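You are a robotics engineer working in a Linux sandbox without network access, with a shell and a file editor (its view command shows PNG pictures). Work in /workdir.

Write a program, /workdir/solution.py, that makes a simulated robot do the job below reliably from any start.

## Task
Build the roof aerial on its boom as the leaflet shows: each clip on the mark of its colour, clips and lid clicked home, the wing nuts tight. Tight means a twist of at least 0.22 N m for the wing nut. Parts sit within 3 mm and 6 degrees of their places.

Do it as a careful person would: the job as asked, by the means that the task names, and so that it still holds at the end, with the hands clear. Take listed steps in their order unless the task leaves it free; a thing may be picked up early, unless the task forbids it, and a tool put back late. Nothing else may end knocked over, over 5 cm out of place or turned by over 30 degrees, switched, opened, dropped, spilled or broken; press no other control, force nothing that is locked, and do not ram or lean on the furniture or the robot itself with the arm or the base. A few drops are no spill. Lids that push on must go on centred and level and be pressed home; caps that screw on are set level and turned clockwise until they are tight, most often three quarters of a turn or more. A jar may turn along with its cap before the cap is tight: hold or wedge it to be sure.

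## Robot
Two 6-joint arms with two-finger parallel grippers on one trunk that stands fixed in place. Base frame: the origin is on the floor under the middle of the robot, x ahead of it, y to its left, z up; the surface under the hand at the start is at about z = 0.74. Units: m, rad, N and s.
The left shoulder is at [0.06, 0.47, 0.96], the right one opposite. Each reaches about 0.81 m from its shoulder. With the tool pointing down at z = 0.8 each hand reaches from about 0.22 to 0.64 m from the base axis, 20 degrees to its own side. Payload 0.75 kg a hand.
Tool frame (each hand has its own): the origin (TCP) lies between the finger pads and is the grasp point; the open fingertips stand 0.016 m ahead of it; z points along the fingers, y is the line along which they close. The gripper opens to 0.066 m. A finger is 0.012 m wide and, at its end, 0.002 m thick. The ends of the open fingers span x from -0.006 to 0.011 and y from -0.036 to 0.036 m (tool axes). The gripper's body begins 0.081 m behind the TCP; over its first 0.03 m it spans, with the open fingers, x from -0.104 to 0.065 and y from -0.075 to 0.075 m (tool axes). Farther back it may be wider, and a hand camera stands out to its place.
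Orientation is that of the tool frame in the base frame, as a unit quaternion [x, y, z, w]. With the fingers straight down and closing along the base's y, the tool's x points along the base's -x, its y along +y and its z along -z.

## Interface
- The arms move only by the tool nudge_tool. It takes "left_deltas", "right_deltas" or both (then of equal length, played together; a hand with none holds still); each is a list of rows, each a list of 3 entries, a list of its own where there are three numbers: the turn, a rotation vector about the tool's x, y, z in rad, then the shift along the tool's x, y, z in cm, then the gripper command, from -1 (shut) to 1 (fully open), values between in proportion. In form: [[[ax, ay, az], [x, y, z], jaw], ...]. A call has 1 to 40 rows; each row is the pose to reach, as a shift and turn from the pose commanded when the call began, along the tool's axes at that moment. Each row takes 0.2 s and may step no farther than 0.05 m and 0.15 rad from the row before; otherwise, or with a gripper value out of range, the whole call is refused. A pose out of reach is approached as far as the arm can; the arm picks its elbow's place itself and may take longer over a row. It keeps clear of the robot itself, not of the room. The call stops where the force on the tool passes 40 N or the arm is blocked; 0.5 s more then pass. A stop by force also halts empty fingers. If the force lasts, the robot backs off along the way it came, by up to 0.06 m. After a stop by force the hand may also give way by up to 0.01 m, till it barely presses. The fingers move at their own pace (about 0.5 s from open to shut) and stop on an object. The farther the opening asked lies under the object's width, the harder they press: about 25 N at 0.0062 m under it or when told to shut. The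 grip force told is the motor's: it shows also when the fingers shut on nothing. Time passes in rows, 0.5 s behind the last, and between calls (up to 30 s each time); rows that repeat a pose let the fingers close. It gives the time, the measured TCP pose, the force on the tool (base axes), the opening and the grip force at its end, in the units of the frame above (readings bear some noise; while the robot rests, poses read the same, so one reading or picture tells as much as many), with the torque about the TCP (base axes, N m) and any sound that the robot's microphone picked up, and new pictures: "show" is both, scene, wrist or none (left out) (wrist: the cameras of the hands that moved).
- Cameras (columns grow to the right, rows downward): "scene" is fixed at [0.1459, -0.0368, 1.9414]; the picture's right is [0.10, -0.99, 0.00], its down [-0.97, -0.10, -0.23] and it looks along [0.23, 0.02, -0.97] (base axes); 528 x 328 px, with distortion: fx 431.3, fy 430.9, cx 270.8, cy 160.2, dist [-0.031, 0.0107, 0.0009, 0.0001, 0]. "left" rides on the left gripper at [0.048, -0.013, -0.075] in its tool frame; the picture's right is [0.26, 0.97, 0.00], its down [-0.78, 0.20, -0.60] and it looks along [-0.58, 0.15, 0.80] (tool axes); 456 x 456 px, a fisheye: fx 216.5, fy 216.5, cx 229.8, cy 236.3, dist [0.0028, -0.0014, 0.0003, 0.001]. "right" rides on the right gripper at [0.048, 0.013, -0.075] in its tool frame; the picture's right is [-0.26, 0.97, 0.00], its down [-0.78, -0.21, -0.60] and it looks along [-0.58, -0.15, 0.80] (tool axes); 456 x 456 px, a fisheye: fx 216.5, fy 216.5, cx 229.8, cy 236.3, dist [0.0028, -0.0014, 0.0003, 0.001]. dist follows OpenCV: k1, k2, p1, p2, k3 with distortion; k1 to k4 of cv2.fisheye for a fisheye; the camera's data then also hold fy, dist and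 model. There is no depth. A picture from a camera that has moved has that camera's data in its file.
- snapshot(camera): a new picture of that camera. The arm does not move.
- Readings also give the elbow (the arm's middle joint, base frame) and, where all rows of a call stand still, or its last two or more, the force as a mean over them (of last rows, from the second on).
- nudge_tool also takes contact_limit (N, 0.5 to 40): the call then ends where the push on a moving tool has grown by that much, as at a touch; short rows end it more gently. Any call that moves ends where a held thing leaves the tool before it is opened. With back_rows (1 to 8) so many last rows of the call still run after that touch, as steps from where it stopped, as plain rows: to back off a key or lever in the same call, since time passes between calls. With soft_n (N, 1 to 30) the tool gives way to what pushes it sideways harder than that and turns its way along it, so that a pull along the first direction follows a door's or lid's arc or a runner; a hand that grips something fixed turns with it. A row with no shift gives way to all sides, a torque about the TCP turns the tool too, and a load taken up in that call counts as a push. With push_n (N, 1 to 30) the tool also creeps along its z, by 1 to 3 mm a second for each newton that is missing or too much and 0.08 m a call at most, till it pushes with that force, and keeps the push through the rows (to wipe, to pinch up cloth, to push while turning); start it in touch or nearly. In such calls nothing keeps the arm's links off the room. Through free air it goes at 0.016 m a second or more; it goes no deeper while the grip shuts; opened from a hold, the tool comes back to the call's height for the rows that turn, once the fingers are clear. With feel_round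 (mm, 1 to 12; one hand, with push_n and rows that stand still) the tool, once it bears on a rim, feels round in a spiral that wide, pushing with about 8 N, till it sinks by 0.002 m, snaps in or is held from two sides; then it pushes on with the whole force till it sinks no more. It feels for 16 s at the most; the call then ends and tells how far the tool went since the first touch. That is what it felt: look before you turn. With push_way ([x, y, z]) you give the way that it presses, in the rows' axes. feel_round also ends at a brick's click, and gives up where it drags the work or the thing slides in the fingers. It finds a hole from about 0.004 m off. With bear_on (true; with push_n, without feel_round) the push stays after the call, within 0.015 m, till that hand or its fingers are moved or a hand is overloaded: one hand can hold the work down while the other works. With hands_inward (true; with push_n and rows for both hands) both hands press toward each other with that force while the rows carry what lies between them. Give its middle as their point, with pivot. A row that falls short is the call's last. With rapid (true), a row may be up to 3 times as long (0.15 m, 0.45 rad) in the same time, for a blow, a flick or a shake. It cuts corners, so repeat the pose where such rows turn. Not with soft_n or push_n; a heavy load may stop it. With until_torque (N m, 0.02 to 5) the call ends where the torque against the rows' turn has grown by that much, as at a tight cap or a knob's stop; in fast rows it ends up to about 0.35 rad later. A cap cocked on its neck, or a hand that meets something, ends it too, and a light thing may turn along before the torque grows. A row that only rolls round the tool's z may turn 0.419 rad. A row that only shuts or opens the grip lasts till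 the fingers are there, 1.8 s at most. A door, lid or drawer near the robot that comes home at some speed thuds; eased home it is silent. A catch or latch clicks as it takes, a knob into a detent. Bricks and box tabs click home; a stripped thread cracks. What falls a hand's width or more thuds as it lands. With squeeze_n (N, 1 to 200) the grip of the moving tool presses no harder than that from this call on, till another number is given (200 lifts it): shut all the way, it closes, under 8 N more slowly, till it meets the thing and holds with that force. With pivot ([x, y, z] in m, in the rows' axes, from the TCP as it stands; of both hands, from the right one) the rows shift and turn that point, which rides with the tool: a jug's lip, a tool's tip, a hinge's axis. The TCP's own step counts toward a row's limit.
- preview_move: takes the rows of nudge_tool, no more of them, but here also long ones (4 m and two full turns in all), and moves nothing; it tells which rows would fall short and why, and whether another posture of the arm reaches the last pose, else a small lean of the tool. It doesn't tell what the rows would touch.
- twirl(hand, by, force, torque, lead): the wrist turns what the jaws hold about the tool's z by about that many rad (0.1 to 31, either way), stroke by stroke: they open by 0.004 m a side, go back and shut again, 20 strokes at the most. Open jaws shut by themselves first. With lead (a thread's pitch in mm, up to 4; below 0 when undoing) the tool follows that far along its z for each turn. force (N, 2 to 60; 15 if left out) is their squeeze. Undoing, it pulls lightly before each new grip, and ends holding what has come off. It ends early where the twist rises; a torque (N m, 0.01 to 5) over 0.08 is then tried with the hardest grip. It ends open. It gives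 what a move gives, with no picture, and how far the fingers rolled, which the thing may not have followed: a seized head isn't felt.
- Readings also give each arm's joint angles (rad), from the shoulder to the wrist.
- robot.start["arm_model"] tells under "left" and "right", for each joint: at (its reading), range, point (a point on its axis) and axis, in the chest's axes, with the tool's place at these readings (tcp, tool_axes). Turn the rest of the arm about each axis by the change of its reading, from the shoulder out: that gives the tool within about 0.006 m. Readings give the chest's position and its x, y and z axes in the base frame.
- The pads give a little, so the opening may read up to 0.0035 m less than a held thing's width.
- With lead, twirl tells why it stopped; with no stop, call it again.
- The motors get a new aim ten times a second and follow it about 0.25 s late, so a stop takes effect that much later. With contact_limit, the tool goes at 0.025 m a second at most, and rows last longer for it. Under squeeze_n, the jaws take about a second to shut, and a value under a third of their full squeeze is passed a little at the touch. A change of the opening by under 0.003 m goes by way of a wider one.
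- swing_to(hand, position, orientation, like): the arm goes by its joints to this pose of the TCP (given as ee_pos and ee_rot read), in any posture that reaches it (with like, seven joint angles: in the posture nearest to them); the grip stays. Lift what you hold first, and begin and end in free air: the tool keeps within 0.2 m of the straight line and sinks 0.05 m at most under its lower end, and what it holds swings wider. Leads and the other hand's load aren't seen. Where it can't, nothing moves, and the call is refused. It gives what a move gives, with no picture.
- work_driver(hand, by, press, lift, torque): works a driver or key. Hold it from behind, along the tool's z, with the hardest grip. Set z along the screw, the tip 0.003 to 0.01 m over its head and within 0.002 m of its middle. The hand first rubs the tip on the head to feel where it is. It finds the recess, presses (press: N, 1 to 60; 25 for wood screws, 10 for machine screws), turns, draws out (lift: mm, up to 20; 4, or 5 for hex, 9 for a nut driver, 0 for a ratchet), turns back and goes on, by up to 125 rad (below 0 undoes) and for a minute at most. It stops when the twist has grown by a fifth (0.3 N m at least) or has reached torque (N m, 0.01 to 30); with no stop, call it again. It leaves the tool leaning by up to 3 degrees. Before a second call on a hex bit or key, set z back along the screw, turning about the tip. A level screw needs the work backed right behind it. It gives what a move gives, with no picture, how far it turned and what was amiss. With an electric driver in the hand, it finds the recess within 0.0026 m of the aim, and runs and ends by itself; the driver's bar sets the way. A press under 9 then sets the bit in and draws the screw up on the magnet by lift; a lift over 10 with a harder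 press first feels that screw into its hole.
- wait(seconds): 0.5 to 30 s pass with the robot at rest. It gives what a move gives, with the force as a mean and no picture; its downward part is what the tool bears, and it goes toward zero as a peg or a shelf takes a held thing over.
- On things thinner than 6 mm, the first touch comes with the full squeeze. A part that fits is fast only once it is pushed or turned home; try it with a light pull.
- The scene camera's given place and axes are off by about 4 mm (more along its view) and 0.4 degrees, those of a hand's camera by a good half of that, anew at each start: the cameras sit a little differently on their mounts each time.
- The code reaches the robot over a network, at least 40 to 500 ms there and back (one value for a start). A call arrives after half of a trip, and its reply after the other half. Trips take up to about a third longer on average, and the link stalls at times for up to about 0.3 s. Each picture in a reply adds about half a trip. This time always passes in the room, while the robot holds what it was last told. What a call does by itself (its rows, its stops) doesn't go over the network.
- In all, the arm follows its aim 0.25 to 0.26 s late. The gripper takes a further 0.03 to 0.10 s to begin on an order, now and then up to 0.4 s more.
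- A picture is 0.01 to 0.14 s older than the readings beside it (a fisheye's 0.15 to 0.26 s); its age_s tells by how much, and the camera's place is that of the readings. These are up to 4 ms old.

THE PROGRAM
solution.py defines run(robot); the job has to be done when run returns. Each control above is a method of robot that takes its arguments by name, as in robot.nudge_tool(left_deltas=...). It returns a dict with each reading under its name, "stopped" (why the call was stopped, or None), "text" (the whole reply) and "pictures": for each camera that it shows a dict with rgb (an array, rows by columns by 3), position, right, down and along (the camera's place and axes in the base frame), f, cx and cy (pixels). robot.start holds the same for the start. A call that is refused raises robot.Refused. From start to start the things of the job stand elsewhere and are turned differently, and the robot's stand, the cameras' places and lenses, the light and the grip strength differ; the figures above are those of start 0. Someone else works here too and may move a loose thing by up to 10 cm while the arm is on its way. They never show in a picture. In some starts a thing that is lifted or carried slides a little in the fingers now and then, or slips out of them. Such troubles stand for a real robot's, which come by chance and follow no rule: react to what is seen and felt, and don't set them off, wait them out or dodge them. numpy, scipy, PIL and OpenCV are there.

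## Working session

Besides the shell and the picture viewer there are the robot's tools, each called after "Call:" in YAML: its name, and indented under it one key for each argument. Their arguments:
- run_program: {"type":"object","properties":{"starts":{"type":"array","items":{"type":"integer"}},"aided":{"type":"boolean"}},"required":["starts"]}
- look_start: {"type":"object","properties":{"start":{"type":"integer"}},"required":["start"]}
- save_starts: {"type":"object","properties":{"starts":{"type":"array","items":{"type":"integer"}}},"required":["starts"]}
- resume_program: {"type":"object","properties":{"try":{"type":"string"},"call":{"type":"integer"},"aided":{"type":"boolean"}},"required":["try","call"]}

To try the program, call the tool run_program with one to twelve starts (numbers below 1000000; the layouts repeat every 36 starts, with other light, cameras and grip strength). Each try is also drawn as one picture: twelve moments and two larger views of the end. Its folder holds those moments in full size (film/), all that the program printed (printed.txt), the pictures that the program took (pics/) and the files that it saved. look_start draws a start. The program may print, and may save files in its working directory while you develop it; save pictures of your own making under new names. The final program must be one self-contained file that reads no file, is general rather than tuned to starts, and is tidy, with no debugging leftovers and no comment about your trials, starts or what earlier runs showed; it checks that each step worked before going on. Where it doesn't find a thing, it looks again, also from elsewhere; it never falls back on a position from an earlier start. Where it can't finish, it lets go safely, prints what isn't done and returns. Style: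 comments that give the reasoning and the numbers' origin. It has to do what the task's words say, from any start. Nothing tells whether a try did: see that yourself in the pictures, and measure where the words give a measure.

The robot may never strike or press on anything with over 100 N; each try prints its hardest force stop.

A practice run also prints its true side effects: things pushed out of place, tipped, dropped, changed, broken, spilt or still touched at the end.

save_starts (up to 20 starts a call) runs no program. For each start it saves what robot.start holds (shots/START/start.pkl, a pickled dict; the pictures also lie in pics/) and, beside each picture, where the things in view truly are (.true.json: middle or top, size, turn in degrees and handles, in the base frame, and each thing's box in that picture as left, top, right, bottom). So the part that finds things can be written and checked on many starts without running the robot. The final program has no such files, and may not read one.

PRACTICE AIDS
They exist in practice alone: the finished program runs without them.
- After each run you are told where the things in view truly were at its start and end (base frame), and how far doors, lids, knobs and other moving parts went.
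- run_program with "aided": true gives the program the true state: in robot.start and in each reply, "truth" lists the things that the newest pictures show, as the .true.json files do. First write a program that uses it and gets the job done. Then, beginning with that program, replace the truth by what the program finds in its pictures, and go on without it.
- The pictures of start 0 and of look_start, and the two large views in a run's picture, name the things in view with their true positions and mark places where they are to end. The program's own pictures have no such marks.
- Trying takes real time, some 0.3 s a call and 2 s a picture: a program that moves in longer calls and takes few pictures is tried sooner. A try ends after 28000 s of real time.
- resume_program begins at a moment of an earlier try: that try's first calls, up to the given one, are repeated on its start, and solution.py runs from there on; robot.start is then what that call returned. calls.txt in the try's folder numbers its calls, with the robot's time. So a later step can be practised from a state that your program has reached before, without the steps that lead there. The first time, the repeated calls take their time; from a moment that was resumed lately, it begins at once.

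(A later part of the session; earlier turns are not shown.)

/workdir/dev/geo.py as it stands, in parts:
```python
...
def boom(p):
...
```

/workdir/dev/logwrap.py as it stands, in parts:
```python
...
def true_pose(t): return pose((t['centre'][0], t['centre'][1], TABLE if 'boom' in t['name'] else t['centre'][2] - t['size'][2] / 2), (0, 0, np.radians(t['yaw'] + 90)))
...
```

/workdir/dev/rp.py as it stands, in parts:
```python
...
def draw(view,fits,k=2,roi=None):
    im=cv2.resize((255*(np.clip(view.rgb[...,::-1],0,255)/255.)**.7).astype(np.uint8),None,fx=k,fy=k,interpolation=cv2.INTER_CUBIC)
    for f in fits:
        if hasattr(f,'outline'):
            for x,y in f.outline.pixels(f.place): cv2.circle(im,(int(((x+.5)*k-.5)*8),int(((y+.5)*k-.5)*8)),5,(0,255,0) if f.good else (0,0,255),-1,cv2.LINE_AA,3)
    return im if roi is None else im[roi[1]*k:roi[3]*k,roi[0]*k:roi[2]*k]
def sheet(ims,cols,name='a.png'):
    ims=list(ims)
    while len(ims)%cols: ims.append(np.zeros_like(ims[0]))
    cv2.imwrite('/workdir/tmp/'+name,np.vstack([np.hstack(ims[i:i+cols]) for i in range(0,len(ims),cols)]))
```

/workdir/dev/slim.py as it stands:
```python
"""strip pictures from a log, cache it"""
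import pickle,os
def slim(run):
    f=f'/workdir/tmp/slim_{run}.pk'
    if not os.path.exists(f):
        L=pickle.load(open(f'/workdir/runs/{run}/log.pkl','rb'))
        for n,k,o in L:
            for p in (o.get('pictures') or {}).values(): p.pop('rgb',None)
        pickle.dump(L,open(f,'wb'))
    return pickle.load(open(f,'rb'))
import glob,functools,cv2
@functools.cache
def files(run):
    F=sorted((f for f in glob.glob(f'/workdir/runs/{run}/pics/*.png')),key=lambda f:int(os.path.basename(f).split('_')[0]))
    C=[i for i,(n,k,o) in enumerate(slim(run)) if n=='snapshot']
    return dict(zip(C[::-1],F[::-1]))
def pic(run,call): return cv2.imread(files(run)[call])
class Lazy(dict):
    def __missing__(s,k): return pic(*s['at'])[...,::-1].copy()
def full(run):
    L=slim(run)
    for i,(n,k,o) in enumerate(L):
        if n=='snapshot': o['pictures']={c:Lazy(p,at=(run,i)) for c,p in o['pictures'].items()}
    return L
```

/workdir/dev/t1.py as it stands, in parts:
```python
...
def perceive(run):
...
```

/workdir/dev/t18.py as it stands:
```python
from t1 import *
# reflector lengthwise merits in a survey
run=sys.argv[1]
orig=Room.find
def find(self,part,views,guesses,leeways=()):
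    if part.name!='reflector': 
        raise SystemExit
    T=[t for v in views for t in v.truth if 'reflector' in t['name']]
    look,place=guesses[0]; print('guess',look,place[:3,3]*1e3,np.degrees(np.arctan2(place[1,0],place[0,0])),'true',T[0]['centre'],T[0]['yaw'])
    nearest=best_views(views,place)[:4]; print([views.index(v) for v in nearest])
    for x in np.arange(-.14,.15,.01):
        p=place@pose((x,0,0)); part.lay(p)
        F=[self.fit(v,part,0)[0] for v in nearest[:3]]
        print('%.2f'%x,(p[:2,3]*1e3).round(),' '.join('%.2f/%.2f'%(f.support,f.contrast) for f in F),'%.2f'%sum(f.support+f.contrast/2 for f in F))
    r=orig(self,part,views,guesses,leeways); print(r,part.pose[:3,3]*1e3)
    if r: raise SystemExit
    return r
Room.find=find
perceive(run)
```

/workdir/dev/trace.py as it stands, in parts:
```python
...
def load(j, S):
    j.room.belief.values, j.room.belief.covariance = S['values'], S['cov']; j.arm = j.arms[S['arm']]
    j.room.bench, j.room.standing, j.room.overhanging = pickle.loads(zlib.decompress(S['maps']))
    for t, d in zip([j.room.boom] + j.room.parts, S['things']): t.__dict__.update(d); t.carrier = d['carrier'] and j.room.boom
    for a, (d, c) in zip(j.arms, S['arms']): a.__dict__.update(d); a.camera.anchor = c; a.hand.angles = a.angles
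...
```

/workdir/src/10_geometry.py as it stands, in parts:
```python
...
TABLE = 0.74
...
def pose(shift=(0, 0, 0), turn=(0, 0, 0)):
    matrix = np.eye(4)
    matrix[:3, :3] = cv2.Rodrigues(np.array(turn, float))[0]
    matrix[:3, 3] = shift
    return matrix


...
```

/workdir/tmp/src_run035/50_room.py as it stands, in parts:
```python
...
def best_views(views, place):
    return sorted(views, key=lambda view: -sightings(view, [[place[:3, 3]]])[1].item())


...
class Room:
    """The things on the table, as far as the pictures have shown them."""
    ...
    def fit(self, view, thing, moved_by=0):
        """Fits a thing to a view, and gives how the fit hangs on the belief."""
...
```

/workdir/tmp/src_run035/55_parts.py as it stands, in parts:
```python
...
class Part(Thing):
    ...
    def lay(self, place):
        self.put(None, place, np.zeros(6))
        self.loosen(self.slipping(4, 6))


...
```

```bash
cd /workdir/dev && python3 t18.py 035_start76 | awk 'NR<3 || (NR>8 && NR<26) || NR>32'; awk '$1>=561 && $1<=603' ../runs/035_start80/trace.txt | cut -c1-120; cat pv.py | head -20
```

```text
guess 0.7510508298873901 [462. 360. 740.] 0.0 true [0.473, 0.365, 0.75] -91.0
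[7, 6, 2, 4]
-0.08 [382. 360.] 0.91/0.76 0.91/0.77 0.67/0.50 3.50
-0.07 [392. 360.] 0.93/0.77 0.93/0.77 0.69/0.51 3.58
-0.06 [402. 360.] 0.94/0.78 0.94/0.79 0.72/0.52 3.64
-0.05 [412. 360.] 0.94/0.78 0.94/0.79 0.79/0.54 3.73
-0.04 [422. 360.] 0.95/0.78 0.95/0.80 0.82/0.58 3.80
-0.03 [432. 360.] 0.92/0.63 0.92/0.64 0.86/0.62 3.65
-0.02 [442. 360.] 0.87/0.59 0.93/0.65 0.84/0.61 3.56
-0.01 [452. 360.] 0.89/0.58 0.91/0.61 0.91/0.66 3.64
0.00 [462. 360.] 0.90/0.60 0.89/0.62 0.92/0.66 3.65
0.01 [472. 360.] 0.90/0.61 0.89/0.62 0.91/0.66 3.65
0.02 [482. 360.] 0.91/0.61 0.90/0.62 0.93/0.68 3.70
0.03 [492. 360.] 0.76/0.55 0.78/0.56 0.95/0.67 3.39
0.04 [502. 360.] 0.76/0.56 0.77/0.55 0.81/0.58 3.19
0.05 [512. 360.] 0.74/0.54 0.73/0.53 0.82/0.58 3.12
0.06 [522. 360.] 0.76/0.55 0.75/0.52 0.80/0.56 3.11
0.07 [532. 360.] 0.75/0.54 0.71/0.50 0.79/0.54 3.04
0.08 [542. 360.] 0.74/0.51 0.71/0.50 0.75/0.52 2.95
True [424.4 361.2 740. ]
561 find strap False 3 [544.1 397.6 751.7] tilt 94
573 find strap False 3 [544.7 402.1 750. ] tilt 110
579 find strap False 3 [545.9 394.8 752.3] tilt 82
585 find strap False 3 [546.8 393.9 754.6] tilt 83
591 find strap False 3 [545.7 397.1 753. ] tilt 90
603 find strap True 3 [546.7 393.3 754.8] tilt 84
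603   sought true [ 72. 423.  13.] 25.0/90 err [-1.1 -1.   2.9] -8/84
603 == t1161 strap left tilt 90 w3 firm 0 slide 0 cost 5.3 table [551.6 411.3] lean 40
"""pv.py roi k RUN:call ... -> tmp/a.png"""
import sys,glob,cv2,numpy as np
from slim import *
x0,y0,x1,y1=eval(sys.argv[1]);k=float(sys.argv[2]);I=[]
for a in sys.argv[3:]:
    if ':' in a: run,a=a.split(':');run=run.replace('_','_start')
    f=files(run)[int(a)]
    im=cv2.resize((255*(cv2.imread(f)[y0:y1,x0:x1]/255.)**.7).astype(np.uint8),None,fx=k,fy=k,interpolation=cv2.INTER_CUBIC);cv2.putText(im,a,(4,16),0,.6,(0,255,255),2);I.append(im)
c=max(1,min(len(I),1500//I[0].shape[1]))
while len(I)%c:I.append(I[0]*0)
cv2.imwrite('/workdir/tmp/a.png',np.vstack([np.hstack(I[i:i+c]) for i in range(0,len(I),c)]))
```

```bash
cd /workdir/dev && cat > t20.py <<'E'
from t1 import *
# cache the survey up to the reflector
for run in sys.argv[1:]:
    def find(self,part,views,guesses,leeways=()):
        for v in views:
            v.arm.robot=None; v.arm.__dict__.pop('follow',None)
        self.__dict__.pop('observe',None); self.__dict__.pop('likely_places',None)
        look,place=guesses[0]
        T=[t for v in views for t in v.truth if 'reflector' in t['name'] or 'boom' in t['name']]
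        self.parts=[part]; part.grips=[]
        pickle.dump((self,part,best_views(views,place)[:6],guesses,T),open(f'/workdir/tmp/rf_{run}.pk','wb')); raise StopIteration
    Room.find=find
    try: perceive(run)
    except StopIteration: pass
E
python3 t20.py 035_start76 & python3 t20.py 030_start86; wait; ls -la ../tmp/rf_*; cat > t21.py <<'E'
from rp import *
ims=[]
for run in sys.argv[1:]:
    room,part,V,g,T=pickle.load(open(f'/workdir/tmp/rf_{run}.pk','rb'))
    b=next(t for t in T if 'boom' in t['name']); t=next(t for t in T if 'refl' in t['name'])
    p=true_pose(t); p[:2,3]+=room.boom.pose[:2,3]-b['centre'][:2]; p[2,3]=TABLE; part.lay(p)
    for v in V[:6]:
        f=room.fit(v,part)[0]; ims.append(draw(v,[f],1)); print('%.2f/%.2f'%(f.support,f.contrast),end=' ')
sheet(ims,3)
E
python3 t21.py 035_start76
```

```text
-rw-r--r-- 1 agent agent 55121430 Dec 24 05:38 ../tmp/rf_030_start86.pk
-rw-r--r-- 1 agent agent 55121583 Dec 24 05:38 ../tmp/rf_035_start76.pk
0.89/0.58 0.88/0.63 0.92/0.65 0.92/0.58 1.00/0.68 0.96/0.72 Traceback (most recent call last):
  File "/workdir/solution.py", line 1641, in <genexpr>
    any(room.find(part, views, [guess]) for guess in guesses)
        ~~~~~~~~~^^^^^^^^^^^^^^^^^^^^^^
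  File "/workdir/dev/t20.py", line 11, in find
    pickle.dump((self,part,best_views(views,place)[:6],guesses,T),open(f'/workdir/tmp/rf_{run}.pk','wb')); raise StopIteration
                                                                                                           ^^^^^^^^^^^^^^^^^^^
StopIteration

The above exception was the direct cause of the following exception:

Traceback (most recent call last):
  File "/workdir/dev/t20.py", line 13, in <module>
    try: perceive(run)
         ~~~~~~~~^^^^^
  File "/workdir/dev/t1.py", line 27, in perceive
    t0=time.time();job.survey();b=room.boom
                   ~~~~~~~~~~^^
  File "/workdir/solution.py", line 1641, in survey
    any(room.find(part, views, [guess]) for guess in guesses)
    ~~~^^^^^^^^^^^^^^^^^^^^^^^^^^^^^^^^^^^^^^^^^^^^^^^^^^^^^^
RuntimeError: generator raised StopIteration
Traceback (most recent call last):
  File "/workdir/solution.py", line 1641, in <genexpr>
    any(room.find(part, views, [guess]) for guess in guesses)
        ~~~~~~~~~^^^^^^^^^^^^^^^^^^^^^^
  File "/workdir/dev/t20.py", line 11, in find
    pickle.dump((self,part,best_views(views,place)[:6],guesses,T),open(f'/workdir/tmp/rf_{run}.pk','wb')); raise StopIteration
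                                                                                                           ^^^^^^^^^^^^^^^^^^^
StopIteration

The above exception was the direct cause of the following exception:

Traceback (most recent call last):
  File "/workdir/dev/t20.py", line 13, in <module>
    try: perceive(run)
         ~~~~~~~~^^^^^
  File "/workdir/dev/t1.py", line 27, in perceive
    t0=time.time();job.survey();b=room.boom
                   ~~~~~~~~~~^^
  File "/workdir/solution.py", line 1641, in survey
    any(room.find(part, views, [guess]) for guess in guesses)
    ~~~^^^^^^^^^^^^^^^^^^^^^^^^^^^^^^^^^^^^^^^^^^^^^^^^^^^^^^
RuntimeError: generator raised StopIteration
```

View /workdir/tmp/a.png

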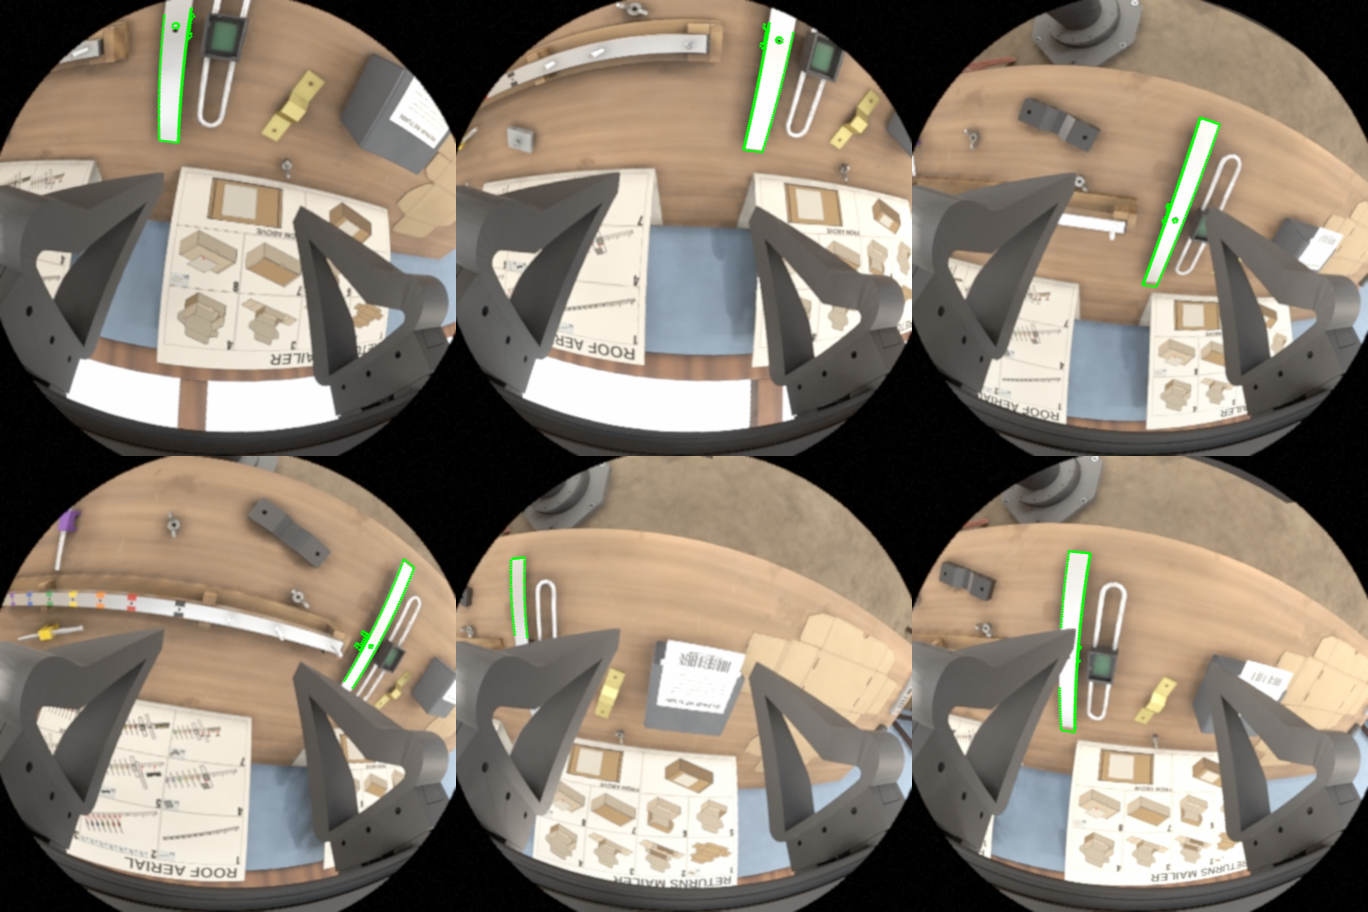

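```bash
cd /workdir && wc -l src/*.py && cat src/10_geometry.py src/20_pictures.py
```

```text
  335 src/10_geometry.py
  263 src/20_pictures.py
  122 src/30_belief.py
  204 src/40_arm.py
  245 src/50_room.py
  137 src/55_parts.py
  225 src/60_plan.py
  481 src/70_job.py
 2012 total
"""Builds the roof aerial on its boom, in the order of the leaflet.

The arms' own readings are some degrees off, while the pegs and studs allow about a
millimetre. So everything is measured by the hand cameras: a solid model of each part
is fitted to the edges in the pictures, and one Kalman filter keeps the parts' poses
together with the errors of the arms. A part that cannot be taken to its seat with
one grip is set down on a bare patch of the table and taken anew, by either hand.

Poses are 4 x 4 matrices. Lengths are in metres, except in the drawings of the parts.
"""
import collections
import contextlib
import functools
import itertools
import re

import cv2
import numpy as np
from scipy.spatial.transform import Rotation

MM = 0.001
DEGREE = np.pi / 180
TABLE = 0.74


# ---------------------------------------------------------------- poses

inv = np.linalg.inv
norm = np.linalg.norm


def pose(shift=(0, 0, 0), turn=(0, 0, 0)):
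    matrix = np.eye(4)
    matrix[:3, :3] = cv2.Rodrigues(np.array(turn, float))[0]
    matrix[:3, 3] = shift
    return matrix


def about_z(angle):
    return pose(turn=(0, 0, angle))


def raised(matrix, height):
    return pose((0, 0, height)) @ matrix


def apply(matrix, points):
    return points @ matrix[:3, :3].T + matrix[:3, 3]


def apart(first, second):
    return norm(first[:2, 3] - second[:2, 3])


def nudged(matrix, step):
    """The pose moved by a step (shift, then rotation vector) in its own axes."""
    return matrix @ pose(step[:3], step[3:])


def step_between(first, second):
    matrix = inv(first) @ second
    return np.r_[matrix[:3, 3], Rotation.from_matrix(matrix[:3, :3]).as_rotvec()]


def adjoint(matrix):
    """Converts a small step in the pose's own axes into one in the outer frame."""
    axes, origin = matrix[:3, :3], matrix[:3, 3]
    return np.block([[axes, np.cross(origin, axes.T).T], [np.zeros((3, 3)), axes]])


def doubt(millimetres, degrees):
    """Standard deviations of a pose, along and about its own axes."""
    return np.r_[np.ones(3) * millimetres * MM, np.ones(3) * degrees * DEGREE]


FINGERS_DOWN = pose(turn=(0, np.pi, 0))


# ---------------------------------------------------------------- solids

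def loft(first, second, paint):
    """A convex solid between two outlines with equally many corners, given in mm."""
    return np.array(first, float) * MM, np.array(second, float) * MM, paint


def prism(outline, axis, low, high, paint):
    outline = np.array(outline, float)
    return loft(np.insert(outline, axis, low, 1), np.insert(outline, axis, high, 1), paint)


def rectangle(x0, x1, y0, y1, z):
    return [(x0, y0, z), (x1, y0, z), (x1, y1, z), (x0, y1, z)]


def box(x0, x1, y0, y1, z0, z1, paint):
    return loft(rectangle(x0, x1, y0, y1, z0), rectangle(x0, x1, y0, y1, z1), paint)


def rod(start, end, radius, paint):
    along = np.subtract(end, start) / norm(np.subtract(end, start))
    across = np.cross(along, (0, 1, 0) if abs(along[2]) > 0.9 else (0, 0, 1))
    angles = np.arange(16)[:, None] * np.pi / 8
    ring = radius * (np.cos(angles) * across + np.sin(angles) * np.cross(along, across))
    return loft(start + ring, end + ring, paint)


def hole(y, z, radius):
    return rod((0, y, z - 0.1), (0, y, z + 0.02), radius, 'hole')


class Shape:
    """Convex solids, kept as planes (to cast rays) and as edges (to fit pictures)."""

    def __init__(self, solids):
        normals, offsets, starts, ends, faces, firsts = [], [], [], [], [], [0]
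        for low, high, _ in solids:
            count, i = len(low), np.arange(len(low))
            low_next, high_next = np.roll(low, -1, 0), np.roll(high, -1, 0)
            normal = np.vstack([np.cross(low_next - high, high_next - low),
                                np.cross(low[1] - low[0], low[2] - low[0]),
                                np.cross(high[1] - high[0], high[2] - high[0])])
            on_face = np.vstack([(low + high + low_next + high_next) / 4, low[0], high[0]])
            outward = np.sign(((on_face - (low + high).mean(0) / 2) * normal).sum(1))
            normal *= (outward / norm(normal, axis=1))[:, None]
            normals.append(normal)
            offsets.append((normal * on_face).sum(1))
            starts += [low, low, high]
            ends += [high, low_next, high_next]
            faces += [firsts[-1] + np.c_[i, other]
                      for other in ((i - 1) % count, i * 0 + count, i * 0 + count + 1)]
            firsts.append(firsts[-1] + count + 2)
        self.normals, self.offsets = np.vstack(normals), np.concatenate(offsets)
        self.starts, self.ends, self.faces = np.vstack(starts), np.vstack(ends), np.vstack(faces)
        self.firsts = firsts[:-1]
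        self.owners = np.repeat(np.arange(len(solids)), np.diff(firsts))
        self.paints = np.array([solid[2] for solid in solids])
        self.low, self.high = self.starts.min(0), self.starts.max(0)

    def cast(self, origin, rays):
        """The rays that come near: their numbers, and the range, paint and normal they hit."""
        with np.errstate(all='ignore'):
            near, far = np.sort([(self.low - origin) / rays, (self.high - origin) / rays], axis=0)
            chosen = np.flatnonzero(np.maximum(near.max(1), 0) < far.min(1))
            slope = rays[chosen] @ self.normals.T
            ranges = (self.offsets - self.normals @ origin) / slope
        entries = np.where(slope < 0, ranges, -np.inf)
        enter = np.maximum.reduceat(entries, self.firsts, 1)
        leave = np.minimum.reduceat(np.where(slope >= 0, ranges, np.inf), self.firsts, 1)
        enter = np.where((enter < leave) & (enter > 0), enter, np.inf)
        solid = enter.argmin(1)
        face = np.where(self.owners == solid[:, None], entries, -np.inf).argmax(1)
        return chosen, enter.min(1), self.paints[solid], self.normals[face]

    def edges(self, eye):
        """Points, 0.5 mm apart, on the edges facing the eye; their steps; which are creases."""
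        facing = (self.normals @ eye > self.offsets)[self.faces]
        creased = self.normals[self.faces].prod(1).sum(1) < 0.9
        span = self.ends - self.starts
        shown = (facing.sum(1) == 1) | facing.all(1) & creased
        counts = np.round(norm(span, axis=1) / (0.5 * MM)).astype(int) * shown
        edge = np.repeat(np.arange(len(span)), counts)
        along = np.arange(len(edge)) - (np.cumsum(counts) - counts)[edge] + 0.5
        steps = span[edge] / counts[edge, None]
        return self.starts[edge] + steps * along[:, None], steps, creased[edge]


# ---------------------------------------------------------------- the kit
# Drawings in mm, measured in close pictures. Each part is drawn the way it sits on the
# boom: x across the boom, y along it toward the studs, z up from the part's foot. The
# polished rods are drawn as thin as they look, for their flanks mirror the table.

COLOURS = ('red', 'orange', 'yellow', 'green', 'blue', 'purple', 'white')
MARKS = {'black': 60, **{colour: -44 * i for i, colour in enumerate(COLOURS)}}
STUD_TOPS = {264: 75, 180: 75, 122: 66}
SIDES = (1, -1)


def boom_solids():
    solids = [box(-9, 9, -280, 280, 30, 48, 'alloy')]
    solids += [box(-9, 9, s * 280, s * 282, 30, 48, 'black') for s in SIDES]
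    solids += [rod((0, y, 47), (0, y, top), 2.8, 'steel') for y, top in STUD_TOPS.items()]
    for colour, y in MARKS.items():
        solids += [box(s * 3.5, s * 9.1, y - 6, y + 6, 40, 48.1, colour) for s in SIDES]
        solids.append(hole(y, 48, 2))
    return solids


def cradle_solids():
    posts = ((-292, -276), (-161, -147), (88, 102), (262, 292))
    return [box(-22, 22, -292, 292, 0, 10, 'wood')] + [
        box(-18, 18, y0, y1, 10, 42, 'wood') for y0, y1 in posts]


def legs(half_length, paint):
    return [box(s * 9.3, s * 14.4, -half_length, half_length, 0, 12, paint) for s in SIDES]


def director_solids(colour):
    reach = 92 - 4 * COLOURS.index(colour)
    return legs(8, colour) + [box(-14.4, 14.4, -8, 8, 12, 27, colour),
                              rod((-reach, 0, 20.5), (reach, 0, 20.5), 3.3, 'chrome')]


def dipole_solids():
    solids = legs(15, 'black') + [box(-25, 25, -20, 20, 12, 24.5, 'black'),
                                  box(-16, 16, -11, 11, 24, 25.6, 'board')]
    for s in SIDES:
        bend = [(s * (104.5 + 14 * np.sin(a)), s * 14 * np.cos(a), 18.5)
                for a in np.linspace(0, np.pi, 6)]
        course = [(-s * 104.5, s * 14, 18.5)] + bend
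        solids += [rod(a, b, 2.2, 'chrome') for a, b in itertools.pairwise(course)]
        solids += [box(s * 21.4, s * 25, -20, 20, 24, 36, 'black'),
                   box(-25, 25, s * 16.4, s * 20, 24, 36, 'black')]
    return solids


def lid_solids():
    return [box(-25, 25, -20, 20, 6.3, 14.6, 'grey'), box(-21, 21, -16, 16, 0, 6.3, 'grey'),
            rod((0, 0, 14), (0, 0, 25), 4.5, 'chrome')]


def saddle_solids():
    solids = [box(-16, 16, -6, 6, 0, 5.7, 'black')]
    for s in SIDES:
        half = [(s * y, z) for y, z in ((6, 0), (55, 0), (55, 16), (20, 16), (6, 5.7))]
        solids += [prism(half, 0, -16, 16, 'black'), hole(s * 42, 16, 3.2)]
    return solids


def strap_solids():
    solids = [box(-13, 13, -9.1, 9.1, 12, 15, 'brass')]
    for s in SIDES:
        slope = [(s * y, z) for y, z in ((9.1, 15), (20.3, 3), (19.3, 0), (8.1, 12))]
        solids += [prism(slope, 0, -13, 13, 'brass'), hole(s * 42, 3, 3.2),
                   box(-13, 13, s * 19.3, s * 55, 0, 3, 'brass')]
    return solids


def reflector_solids():
    return legs(13, 'black') + [box(-14.4, 14.4, -13, 13, 12, 18, 'black'),
                                box(-150, 150, -13, 13, 18, 21, 'alloy'), hole(0, 21, 3.3)]


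def nut_solids():
    wing = ((5.9, 2.1), (16.5, 10.5), (16.6, 19.1), (14.1, 21.8), (9, 20.3), (5.9, 11.4))
    return [rod((0, 0, 0), (0, 0, 10), 7.6, 'steel'), hole(0, 10, 3)] + [
        prism([(s * y, z) for y, z in wing], 0, -2, 2, 'steel') for s in SIDES]


def finger_solids(opening, sections, paint):
    """Both fingers in the tool frame; a section's y counts outward from the pad."""
    solids = []
    for s in SIDES:
        pad = opening / MM / 2
        outlines = [rectangle(x0, x1, s * (pad + y0), s * (pad + y1), z)
                    for x0, x1, y0, y1, z in sections]
        solids += [loft(a, b, paint) for a, b in itertools.pairwise(outlines)]
    return solids


# The tapered ends as the camera sees them, and a slightly larger cover of the whole finger.
FINGER_ENDS = ((-1.8, 8.2, 0, 2, 15.7), (-21.6, 19.2, 5.5, 26.1, -40))
FINGER_COVER = ((-2.6, 9, -0.6, 2.8, 16.5), (-23, 20.5, 3.5, 27, -40), (-23, 33, 4, 34, -50),
                (-23, 33, 4, 34, -81))


# ---------------------------------------------------------------- arm geometry
# From robot.start["arm_model"]: waist, shoulder and elbow, then a wrist whose three axes
# meet. The left arm counts its rolls the other way round.

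HANDS = {'left': -1, 'right': 1}
UPPER_ARM, FOREARM, HAND_LENGTH = (0.06, 0, 0.30), 0.30, 0.1995
ELBOW_STRAIGHT = np.arctan2(UPPER_ARM[0], UPPER_ARM[2])


def shoulder(hand):
    return np.array([0.06, -0.47 * HANDS[hand], 0.96])


def joint_axes(hand):
    roll, pitch = (0, 0, HANDS[hand]), (0, 1, 0)
    return np.array([roll, pitch, pitch, roll, pitch, roll])


def joint_frames(hand, angles):
    """The frame of each joint; the last one is the tool's."""
    still = (0, 0, 0)
    links = (shoulder(hand), still, UPPER_ARM, (0, 0, FOREARM), still, (0, 0, HAND_LENGTH))
    steps = map(pose, links, joint_axes(hand) * angles[:, None])
    return list(itertools.accumulate(steps, np.matmul))


def tool_pose(hand, angles):
    return joint_frames(hand, angles)[-1]


def joint_twists(hand, angles):
    """Columns: the step that a turn of each joint gives the tool, in the base frame."""
    return np.transpose([adjoint(frame)[:, 3:] @ axis for frame, axis
                         in zip(joint_frames(hand, angles), joint_axes(hand))])


def joint_angles(hand, poses):
    """Elbow-up angles for one tool pose or an array of them; NaN beyond the reach."""
    side, upper = HANDS[hand], norm(UPPER_ARM)
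    wrist = poses[..., :3, 3] - HAND_LENGTH * poses[..., :3, 2] - shoulder(hand)
    x, y, z = np.moveaxis(wrist, -1, 0)
    cosine = (x * x + y * y + z * z - upper ** 2 - FOREARM ** 2) / (2 * upper * FOREARM)
    bend = np.arccos(np.where(abs(cosine) < 1, cosine, np.nan))
    waist = np.arctan2(y, x)
    lean = (np.arctan2(np.hypot(x, y), z)
            - np.arctan2(FOREARM * np.sin(bend), upper + FOREARM * np.cos(bend)))

    def mix(angle, first, second):
        cos, sin = np.cos(angle)[..., None], np.sin(angle)[..., None]
        return cos * first + sin * second, cos * second - sin * first

    # The rows of the tool's orientation as seen from the forearm.
    outward, row_y = mix(waist, poses[..., 0, :3], poses[..., 1, :3])
    row_z, row_x = mix(lean + bend, poses[..., 2, :3], outward)
    return np.stack([side * waist, lean - ELBOW_STRAIGHT, bend + ELBOW_STRAIGHT,
                     side * np.arctan2(row_y[..., 2], row_x[..., 2]),
                     np.arccos(np.clip(row_z[..., 2], -1, 1)),
                     side * np.arctan2(row_z[..., 1], -row_z[..., 0])], -1)


def joint_loads(angles):
    """The arm's own weight on each joint, as about 1 with the arm stretched out."""
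    slope = angles[1] + angles[2]
    hand = np.sin(slope + angles[4])
    elbow = np.sin(slope) + 0.2 * hand
    return np.array([0, (1.8 * np.sin(angles[1] + ELBOW_STRAIGHT) + elbow) / 2.3, elbow,
                     0, hand, 0])


# ---------------------------------------------------------------- pictures
# A pixel's tone is (brightness, red against blue, green against both), in logarithms and
# counted from the table's tone, which takes out the light and the camera's colour cast.
# Each paint has its middle tone and its spread, sampled under many lights.

PAINTS = {
    'table': ((-0.1, 0.02, 0), (0.9, 0.17, 0.07)),
    'red': ((-0.3, 0.62, -0.43), (1.5, 0.55, 0.22)),
    'orange': ((0, 0.92, 0.07), (1.3, 0.52, 0.17)),
    'yellow': ((0.1, 0.80, 0.46), (1.3, 0.75, 0.26)),
    'green': ((-0.3, -0.58, 0.56), (1.4, 0.45, 0.30)),
    'blue': ((-0.3, -1.35, -0.09), (1.4, 0.55, 0.22)),
    'purple': ((-0.1, -0.70, -0.49), (1.4, 0.42, 0.27)),
    'white': ((0.6, -0.38, 0.01), (0.65, 0.20, 0.10)),
    'alloy': ((0.75, -0.50, 0), (0.65, 0.25, 0.10)),
    'chrome': ((0.6, -0.45, 0), (0.7, 0.25, 0.10)),
    'grey': ((0.3, -0.48, 0), (0.5, 0.20, 0.10)),
    'steel': ((0.2, -0.42, 0), (0.7, 0.25, 0.10)),
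    'black': ((-0.8, -0.42, -0.01), (0.85, 0.27, 0.12)),
    'board': ((-0.5, -0.60, 0.36), (1.0, 0.35, 0.22)),
    'brass': ((0.15, 0.10, 0.21), (0.8, 0.42, 0.11)),
}
MIRRORS = ('alloy', 'brass')
WOOD_HUE = (0.51, 0.01)
IMAGE_CIRCLE = 230
FIT_FLOOR = doubt(0.3, 0.15)
EDGE_ERROR = 0.3 * MM


def sample(image, pixels, how=cv2.INTER_LINEAR):
    return cv2.remap(image, pixels.astype(np.float32), None, how)


def cast(scene, rays):
    """Range, paint and normal of what camera rays hit among (shape, pose) pairs."""
    ranges = np.full(len(rays), np.inf)
    paints = np.full(len(rays), '', 'U8')
    normals = np.zeros((len(rays), 3))
    for shape, place in scene:
        chosen, reach, paint, normal = shape.cast(inv(place)[:3, 3], rays @ place[:3, :3])
        nearer = reach < ranges[chosen]
        chosen = chosen[nearer]
        ranges[chosen], paints[chosen] = reach[nearer], paint[nearer]
        normals[chosen] = normal[nearer] @ place[:3, :3].T
    return ranges, paints, normals


class View:
    """One picture of a hand's fisheye camera, with the readings that go with it."""

    def __init__(self, arm, picture):
        self.arm, self.angles, self.opening = arm, arm.angles, arm.opening
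        self.focal = np.float32([picture['f'], picture['fy']])
        self.centre = np.float32([picture['cx'], picture['cy']])
        self.bulge = np.float32([*picture['dist'][::-1], 1])
        self.rgb = cv2.GaussianBlur(picture['rgb'].astype(np.float32), (0, 0), 0.6)
        self.fingers = Shape(finger_solids(self.opening, FINGER_COVER, 'finger'))
        red, green, blue = cv2.split(np.log(self.rgb + 8))
        self.raw = cv2.merge([(red + green + blue) / 3, red - blue, green - (red + blue) / 2])
        arm.wood_hues.append(self.middle_tone(WOOD_HUE, (0.22, 0.12))[1:])

    def middle_tone(self, hue, spread):
        alike = (abs(self.raw[..., 1:] - hue) < spread).all(2)
        return np.median(self.raw[alike | ~alike.any()], axis=0)

    def tones(self):
        # The hue is pooled over the camera's pictures, as a tan wall may fill a single one.
        hue = np.median(self.arm.wood_hues, axis=0)
        return self.raw - np.r_[self.middle_tone(hue, (0.1, 0.04))[0], hue]

    def unhidden(self):
        """1 for the pixels that look past the fingers, else 0; cast at every fourth."""
        rows, columns = np.mgrid[2:self.rgb.shape[0]:4, 2:self.rgb.shape[1]:4]
        pixels = np.c_[columns.ravel(), rows.ravel()]
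        ranges, _, _ = cast([(self.fingers, inv(self.arm.camera.local))], self.rays(pixels))
        free = np.float32(np.isinf(ranges) & self.shows(pixels)).reshape(rows.shape)
        return cv2.resize(cv2.erode(free, None), self.rgb.shape[1::-1])

    def past(self, points):
        """1 for the pixels that look past a cloud of points, else 0."""
        pixels, free = self.project(points), np.ones(self.rgb.shape[:2], np.float32)
        free[tuple(pixels[self.shows(pixels), ::-1].astype(int).T)] = 0
        return cv2.erode(free, np.ones((7, 7)))

    def project(self, points):
        x, y, z = np.moveaxis(points, -1, 0)
        radius = np.hypot(x, y) + 1e-12
        angle = np.arctan2(radius, z)
        scale = angle * np.polyval(self.bulge, angle * angle) / radius
        return points[..., :2] * scale[..., None] * self.focal + self.centre

    def rays(self, pixels):
        flat = (pixels - self.centre) / self.focal
        angle = radius = norm(flat, axis=1) + 1e-12
        for _ in range(3):
            angle = radius / np.polyval(self.bulge, angle * angle)
        return np.c_[flat * (np.sin(angle) / radius)[:, None], np.cos(angle)]

    def shows(self, pixels):
        inside = ((pixels > 4) & (pixels < np.array(self.rgb.shape[1::-1]) - 5)).all(-1)
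        return inside & (norm(pixels - self.centre, axis=-1) < IMAGE_CIRCLE)

    def likeness(self, paint):
        """From 0 to 1 for each pixel: how much it looks like the paint."""
        middle, spread = np.float32(PAINTS[paint])
        return 1 / (1 + (((self.tones - middle) / spread) ** 2 @ np.ones(3, np.float32)) ** 2)


class Outline:
    """Points on those edges of a shape that a view should show, with the paint each side."""

    def __init__(self, view, shape, place, others):
        self.view = view
        points, steps, sharp = shape.edges(inv(place)[:3, 3])
        pixels = view.project(apply(place, points))
        along = view.project(apply(place, points + steps)) - pixels
        length = norm(along, axis=1) + 1e-9
        # A point every 2.5 pixels: nearer ones would only repeat each other.
        kept = (np.diff(np.cumsum(np.r_[0, length]) // 2.5) > 0) & view.shows(pixels)
        points, pixels, sharp = points[kept], pixels[kept], sharp[kept]
        across = (along / length[:, None])[kept, ::-1] * (1, -1)
        seen = apply(place, points)
        depth = norm(seen, axis=1)
        rays = np.vstack([seen / depth[:, None], view.rays(pixels - across),
                          view.rays(pixels + across)])
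        ranges, paints, normals = cast([(shape, place)] + others, rays)
        ranges, paints = ranges.reshape(3, -1), paints.reshape(3, -1)[1:]
        normals = normals.reshape(3, -1, 3)[1:]
        hidden = ((ranges[0] < depth - 0.4 * MM) | (ranges.min(0) < depth - 6 * MM)
                  | (paints == 'finger').any(0))
        # The cradle looks like the table, and so do the metal flanks that mirror it.
        paints[(paints == 'wood') | np.isin(paints, MIRRORS) & (normals @ place[:3, 2] < 0.3)] = ''
        creased = (normals.prod(0).sum(1) < 0.9) & ~np.isin(paints[0], ('', 'chrome'))
        kept = ~hidden & ((paints[0] != paints[1]) | creased)
        self.points, self.across, self.paints = points[kept], across[kept], paints[:, kept]
        # How wide a polished rod looks depends on the light, so its flanks count little.
        self.worth = np.where((self.paints == 'chrome').any(0) & ~sharp[kept], 0.08, 1)

    def pixels(self, place):
        return self.view.project(apply(place, self.points))

    def flow(self, place):
        """How each point moves in the picture for each component of a step of the shape."""
        moved = [self.pixels(nudged(place, 1e-6 * unit)) for unit in np.eye(6)]
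        return np.stack(moved - self.pixels(place), -1) * 1e6

    def contrast(self, pixels, blur):
        """For each row of pixel places: how well the paints change there as drawn."""
        score, total = np.zeros(len(pixels)), 1e-9
        paints = sorted(PAINTS.keys() & set(self.paints.ravel()))
        for paint, worth in itertools.product(paints, np.unique(self.worth)):
            side = (self.paints[1] == paint) * 1 - (self.paints[0] == paint)
            chosen = np.flatnonzero(side * (self.worth == worth))
            if len(chosen):
                # By the root of their number, so that small marks count beside long edges.
                weight = np.sqrt(worth * len(chosen))
                chosen = chosen[::len(chosen) // 100 + 1]
                image = cv2.GaussianBlur(self.view.likeness(paint), (0, 0), 0.7 * blur)
                inward = (self.across * side[:, None])[chosen] * (blur + 0.5)
                score += weight * (sample(image, pixels[:, chosen] + inward)
                                   - sample(image, pixels[:, chosen] - inward)).mean(1)
                total += weight
        return score / total

    def gaps(self, place, spread):
        """How far across each point the likeliest edge lies, and how strong that is."""
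        offsets = np.arange(-np.ceil(2 * spread) - 1, np.ceil(2 * spread) + 1.1, 0.5)
        line = self.pixels(place)[:, None] + self.across[:, None] * offsets[:, None]
        along = self.across[:, None, ::-1] * (1, -1)
        profile = sum(sample(self.view.rgb, line + k * along, cv2.INTER_CUBIC) for k in (-1, 0, 1))
        slope = norm(profile[:, 2:] - profile[:, :-2], axis=2) / 3
        before, here, after, offsets = slope[:, :-2], slope[:, 1:-1], slope[:, 2:], offsets[2:-2]
        peaks = np.where((here >= before) & (here >= after), here, 0)
        best = (np.minimum(peaks, 30) * np.exp(-0.5 * (offsets / spread) ** 2)).argmax(1)
        rows = np.arange(len(best))
        before, here, after = before[rows, best], peaks[rows, best], after[rows, best]
        summit = np.clip((before - after) / np.minimum(before - 2 * here + after, -1e-6), -1, 1)
        return offsets[best] + 0.25 * summit, here


def match_paints(outline, place, covariance):
    """Searches the likely poses, from coarse to fine, for the one whose paints fit best."""
    chance = np.random.default_rng(0)
    flow, stiffness = outline.flow(place), inv(covariance)
    best, spread = np.zeros(6), covariance
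    for _ in range(6):
        sway = np.sqrt(np.einsum('nij,jk,nik->n', flow, spread, flow).mean())
        if sway < 1:
            break
        steps = best + chance.normal(size=(int(np.clip(200 * sway, 500, 5000)), 6)) @ (
            np.linalg.cholesky(spread).T)
        steps[0] = best
        turns = Rotation.from_rotvec(steps[:, 3:]).as_matrix()
        points = outline.points @ turns.transpose(0, 2, 1) + steps[:, None, :3]
        score = outline.contrast(outline.view.project(apply(place, points)),
                                 np.clip(sway / 4, 1, 4))
        score *= np.exp(-0.01 * ((steps @ stiffness) * steps).sum(1))
        leaders = steps[np.argsort(-score)[:20]]
        best = leaders[0]
        spread = (leaders - best).T @ (leaders - best) / 40 + 0.02 * spread
    return nudged(place, best)


class Fit:
    """A shape's pose in the camera's frame, fitted to a view from an uncertain guess."""

    def __init__(self, view, shape, guess, covariance, others):
        self.support = self.contrast = 0
        # The few edges left of a shape that is mostly hidden would fit almost anywhere.
        span = view.focal[0] * norm(shape.high - shape.low) / norm(guess[:3, 3])
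        enough = np.clip(0.6 * span, 15, 55)
        outline = Outline(view, shape, guess, others)
        self.hidden = len(outline.points) < enough
        if self.hidden:
            return
        place = match_paints(outline, guess, covariance)
        outline = Outline(view, shape, place, others)
        if len(outline.points) < 0.8 * enough:
            return
        stiffness = inv(covariance)
        for spread in (2, 1.5, 1, 1):
            gaps, strength = outline.gaps(place, spread)
            slopes = np.einsum('ni,nij->nj', outline.across, outline.flow(place))
            step = step_between(guess, place)
            wanted = gaps + slopes @ step
            for _ in range(4):
                # Faint edges count less, and those far from the others' verdict hardly at all.
                weight = (np.minimum(strength / 12, 1) / (1 + (gaps / spread) ** 2) / spread) ** 2
                weight *= outline.worth
                self.information = slopes.T @ (slopes * weight[:, None])
                self.pull = slopes.T @ (weight * wanted)
                step = np.linalg.solve(self.information + stiffness, self.pull)
                gaps = wanted - slopes @ step
            place = nudged(guess, step)
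        # The drawings are good to about 0.5 mm, which is over a pixel from close by.
        slack = max(1, 0.5 * MM * view.focal[0] / norm(place[:3, 3]))
        self.support = np.average((abs(gaps) < slack) & (strength > 5), weights=outline.worth)
        self.contrast = outline.contrast(outline.pixels(place)[None], 1)[0]
        self.outline, self.place = outline, place

    @property
    def floor(self):
        """The covariance that is left however sharp the edges are.

        Glare and blur make a shape look a little larger or smaller, and so nearer or farther.
        """
        points, worth = self.outline.points, self.outline.worth
        sight = np.average(points, 0, worth) - inv(self.place)[:3, 3]
        size = np.sqrt(np.cov(points.T, aweights=worth).trace())
        in_depth = np.r_[sight * EDGE_ERROR / size, 0, 0, 0]
        return np.diag(FIT_FLOOR ** 2) + np.outer(in_depth, in_depth)

    @property
    def score(self):
        return self.support + self.contrast

    @property
    def good(self):
        return self.support > 0.5 and self.contrast > 0.1 and self.score > 0.8
```

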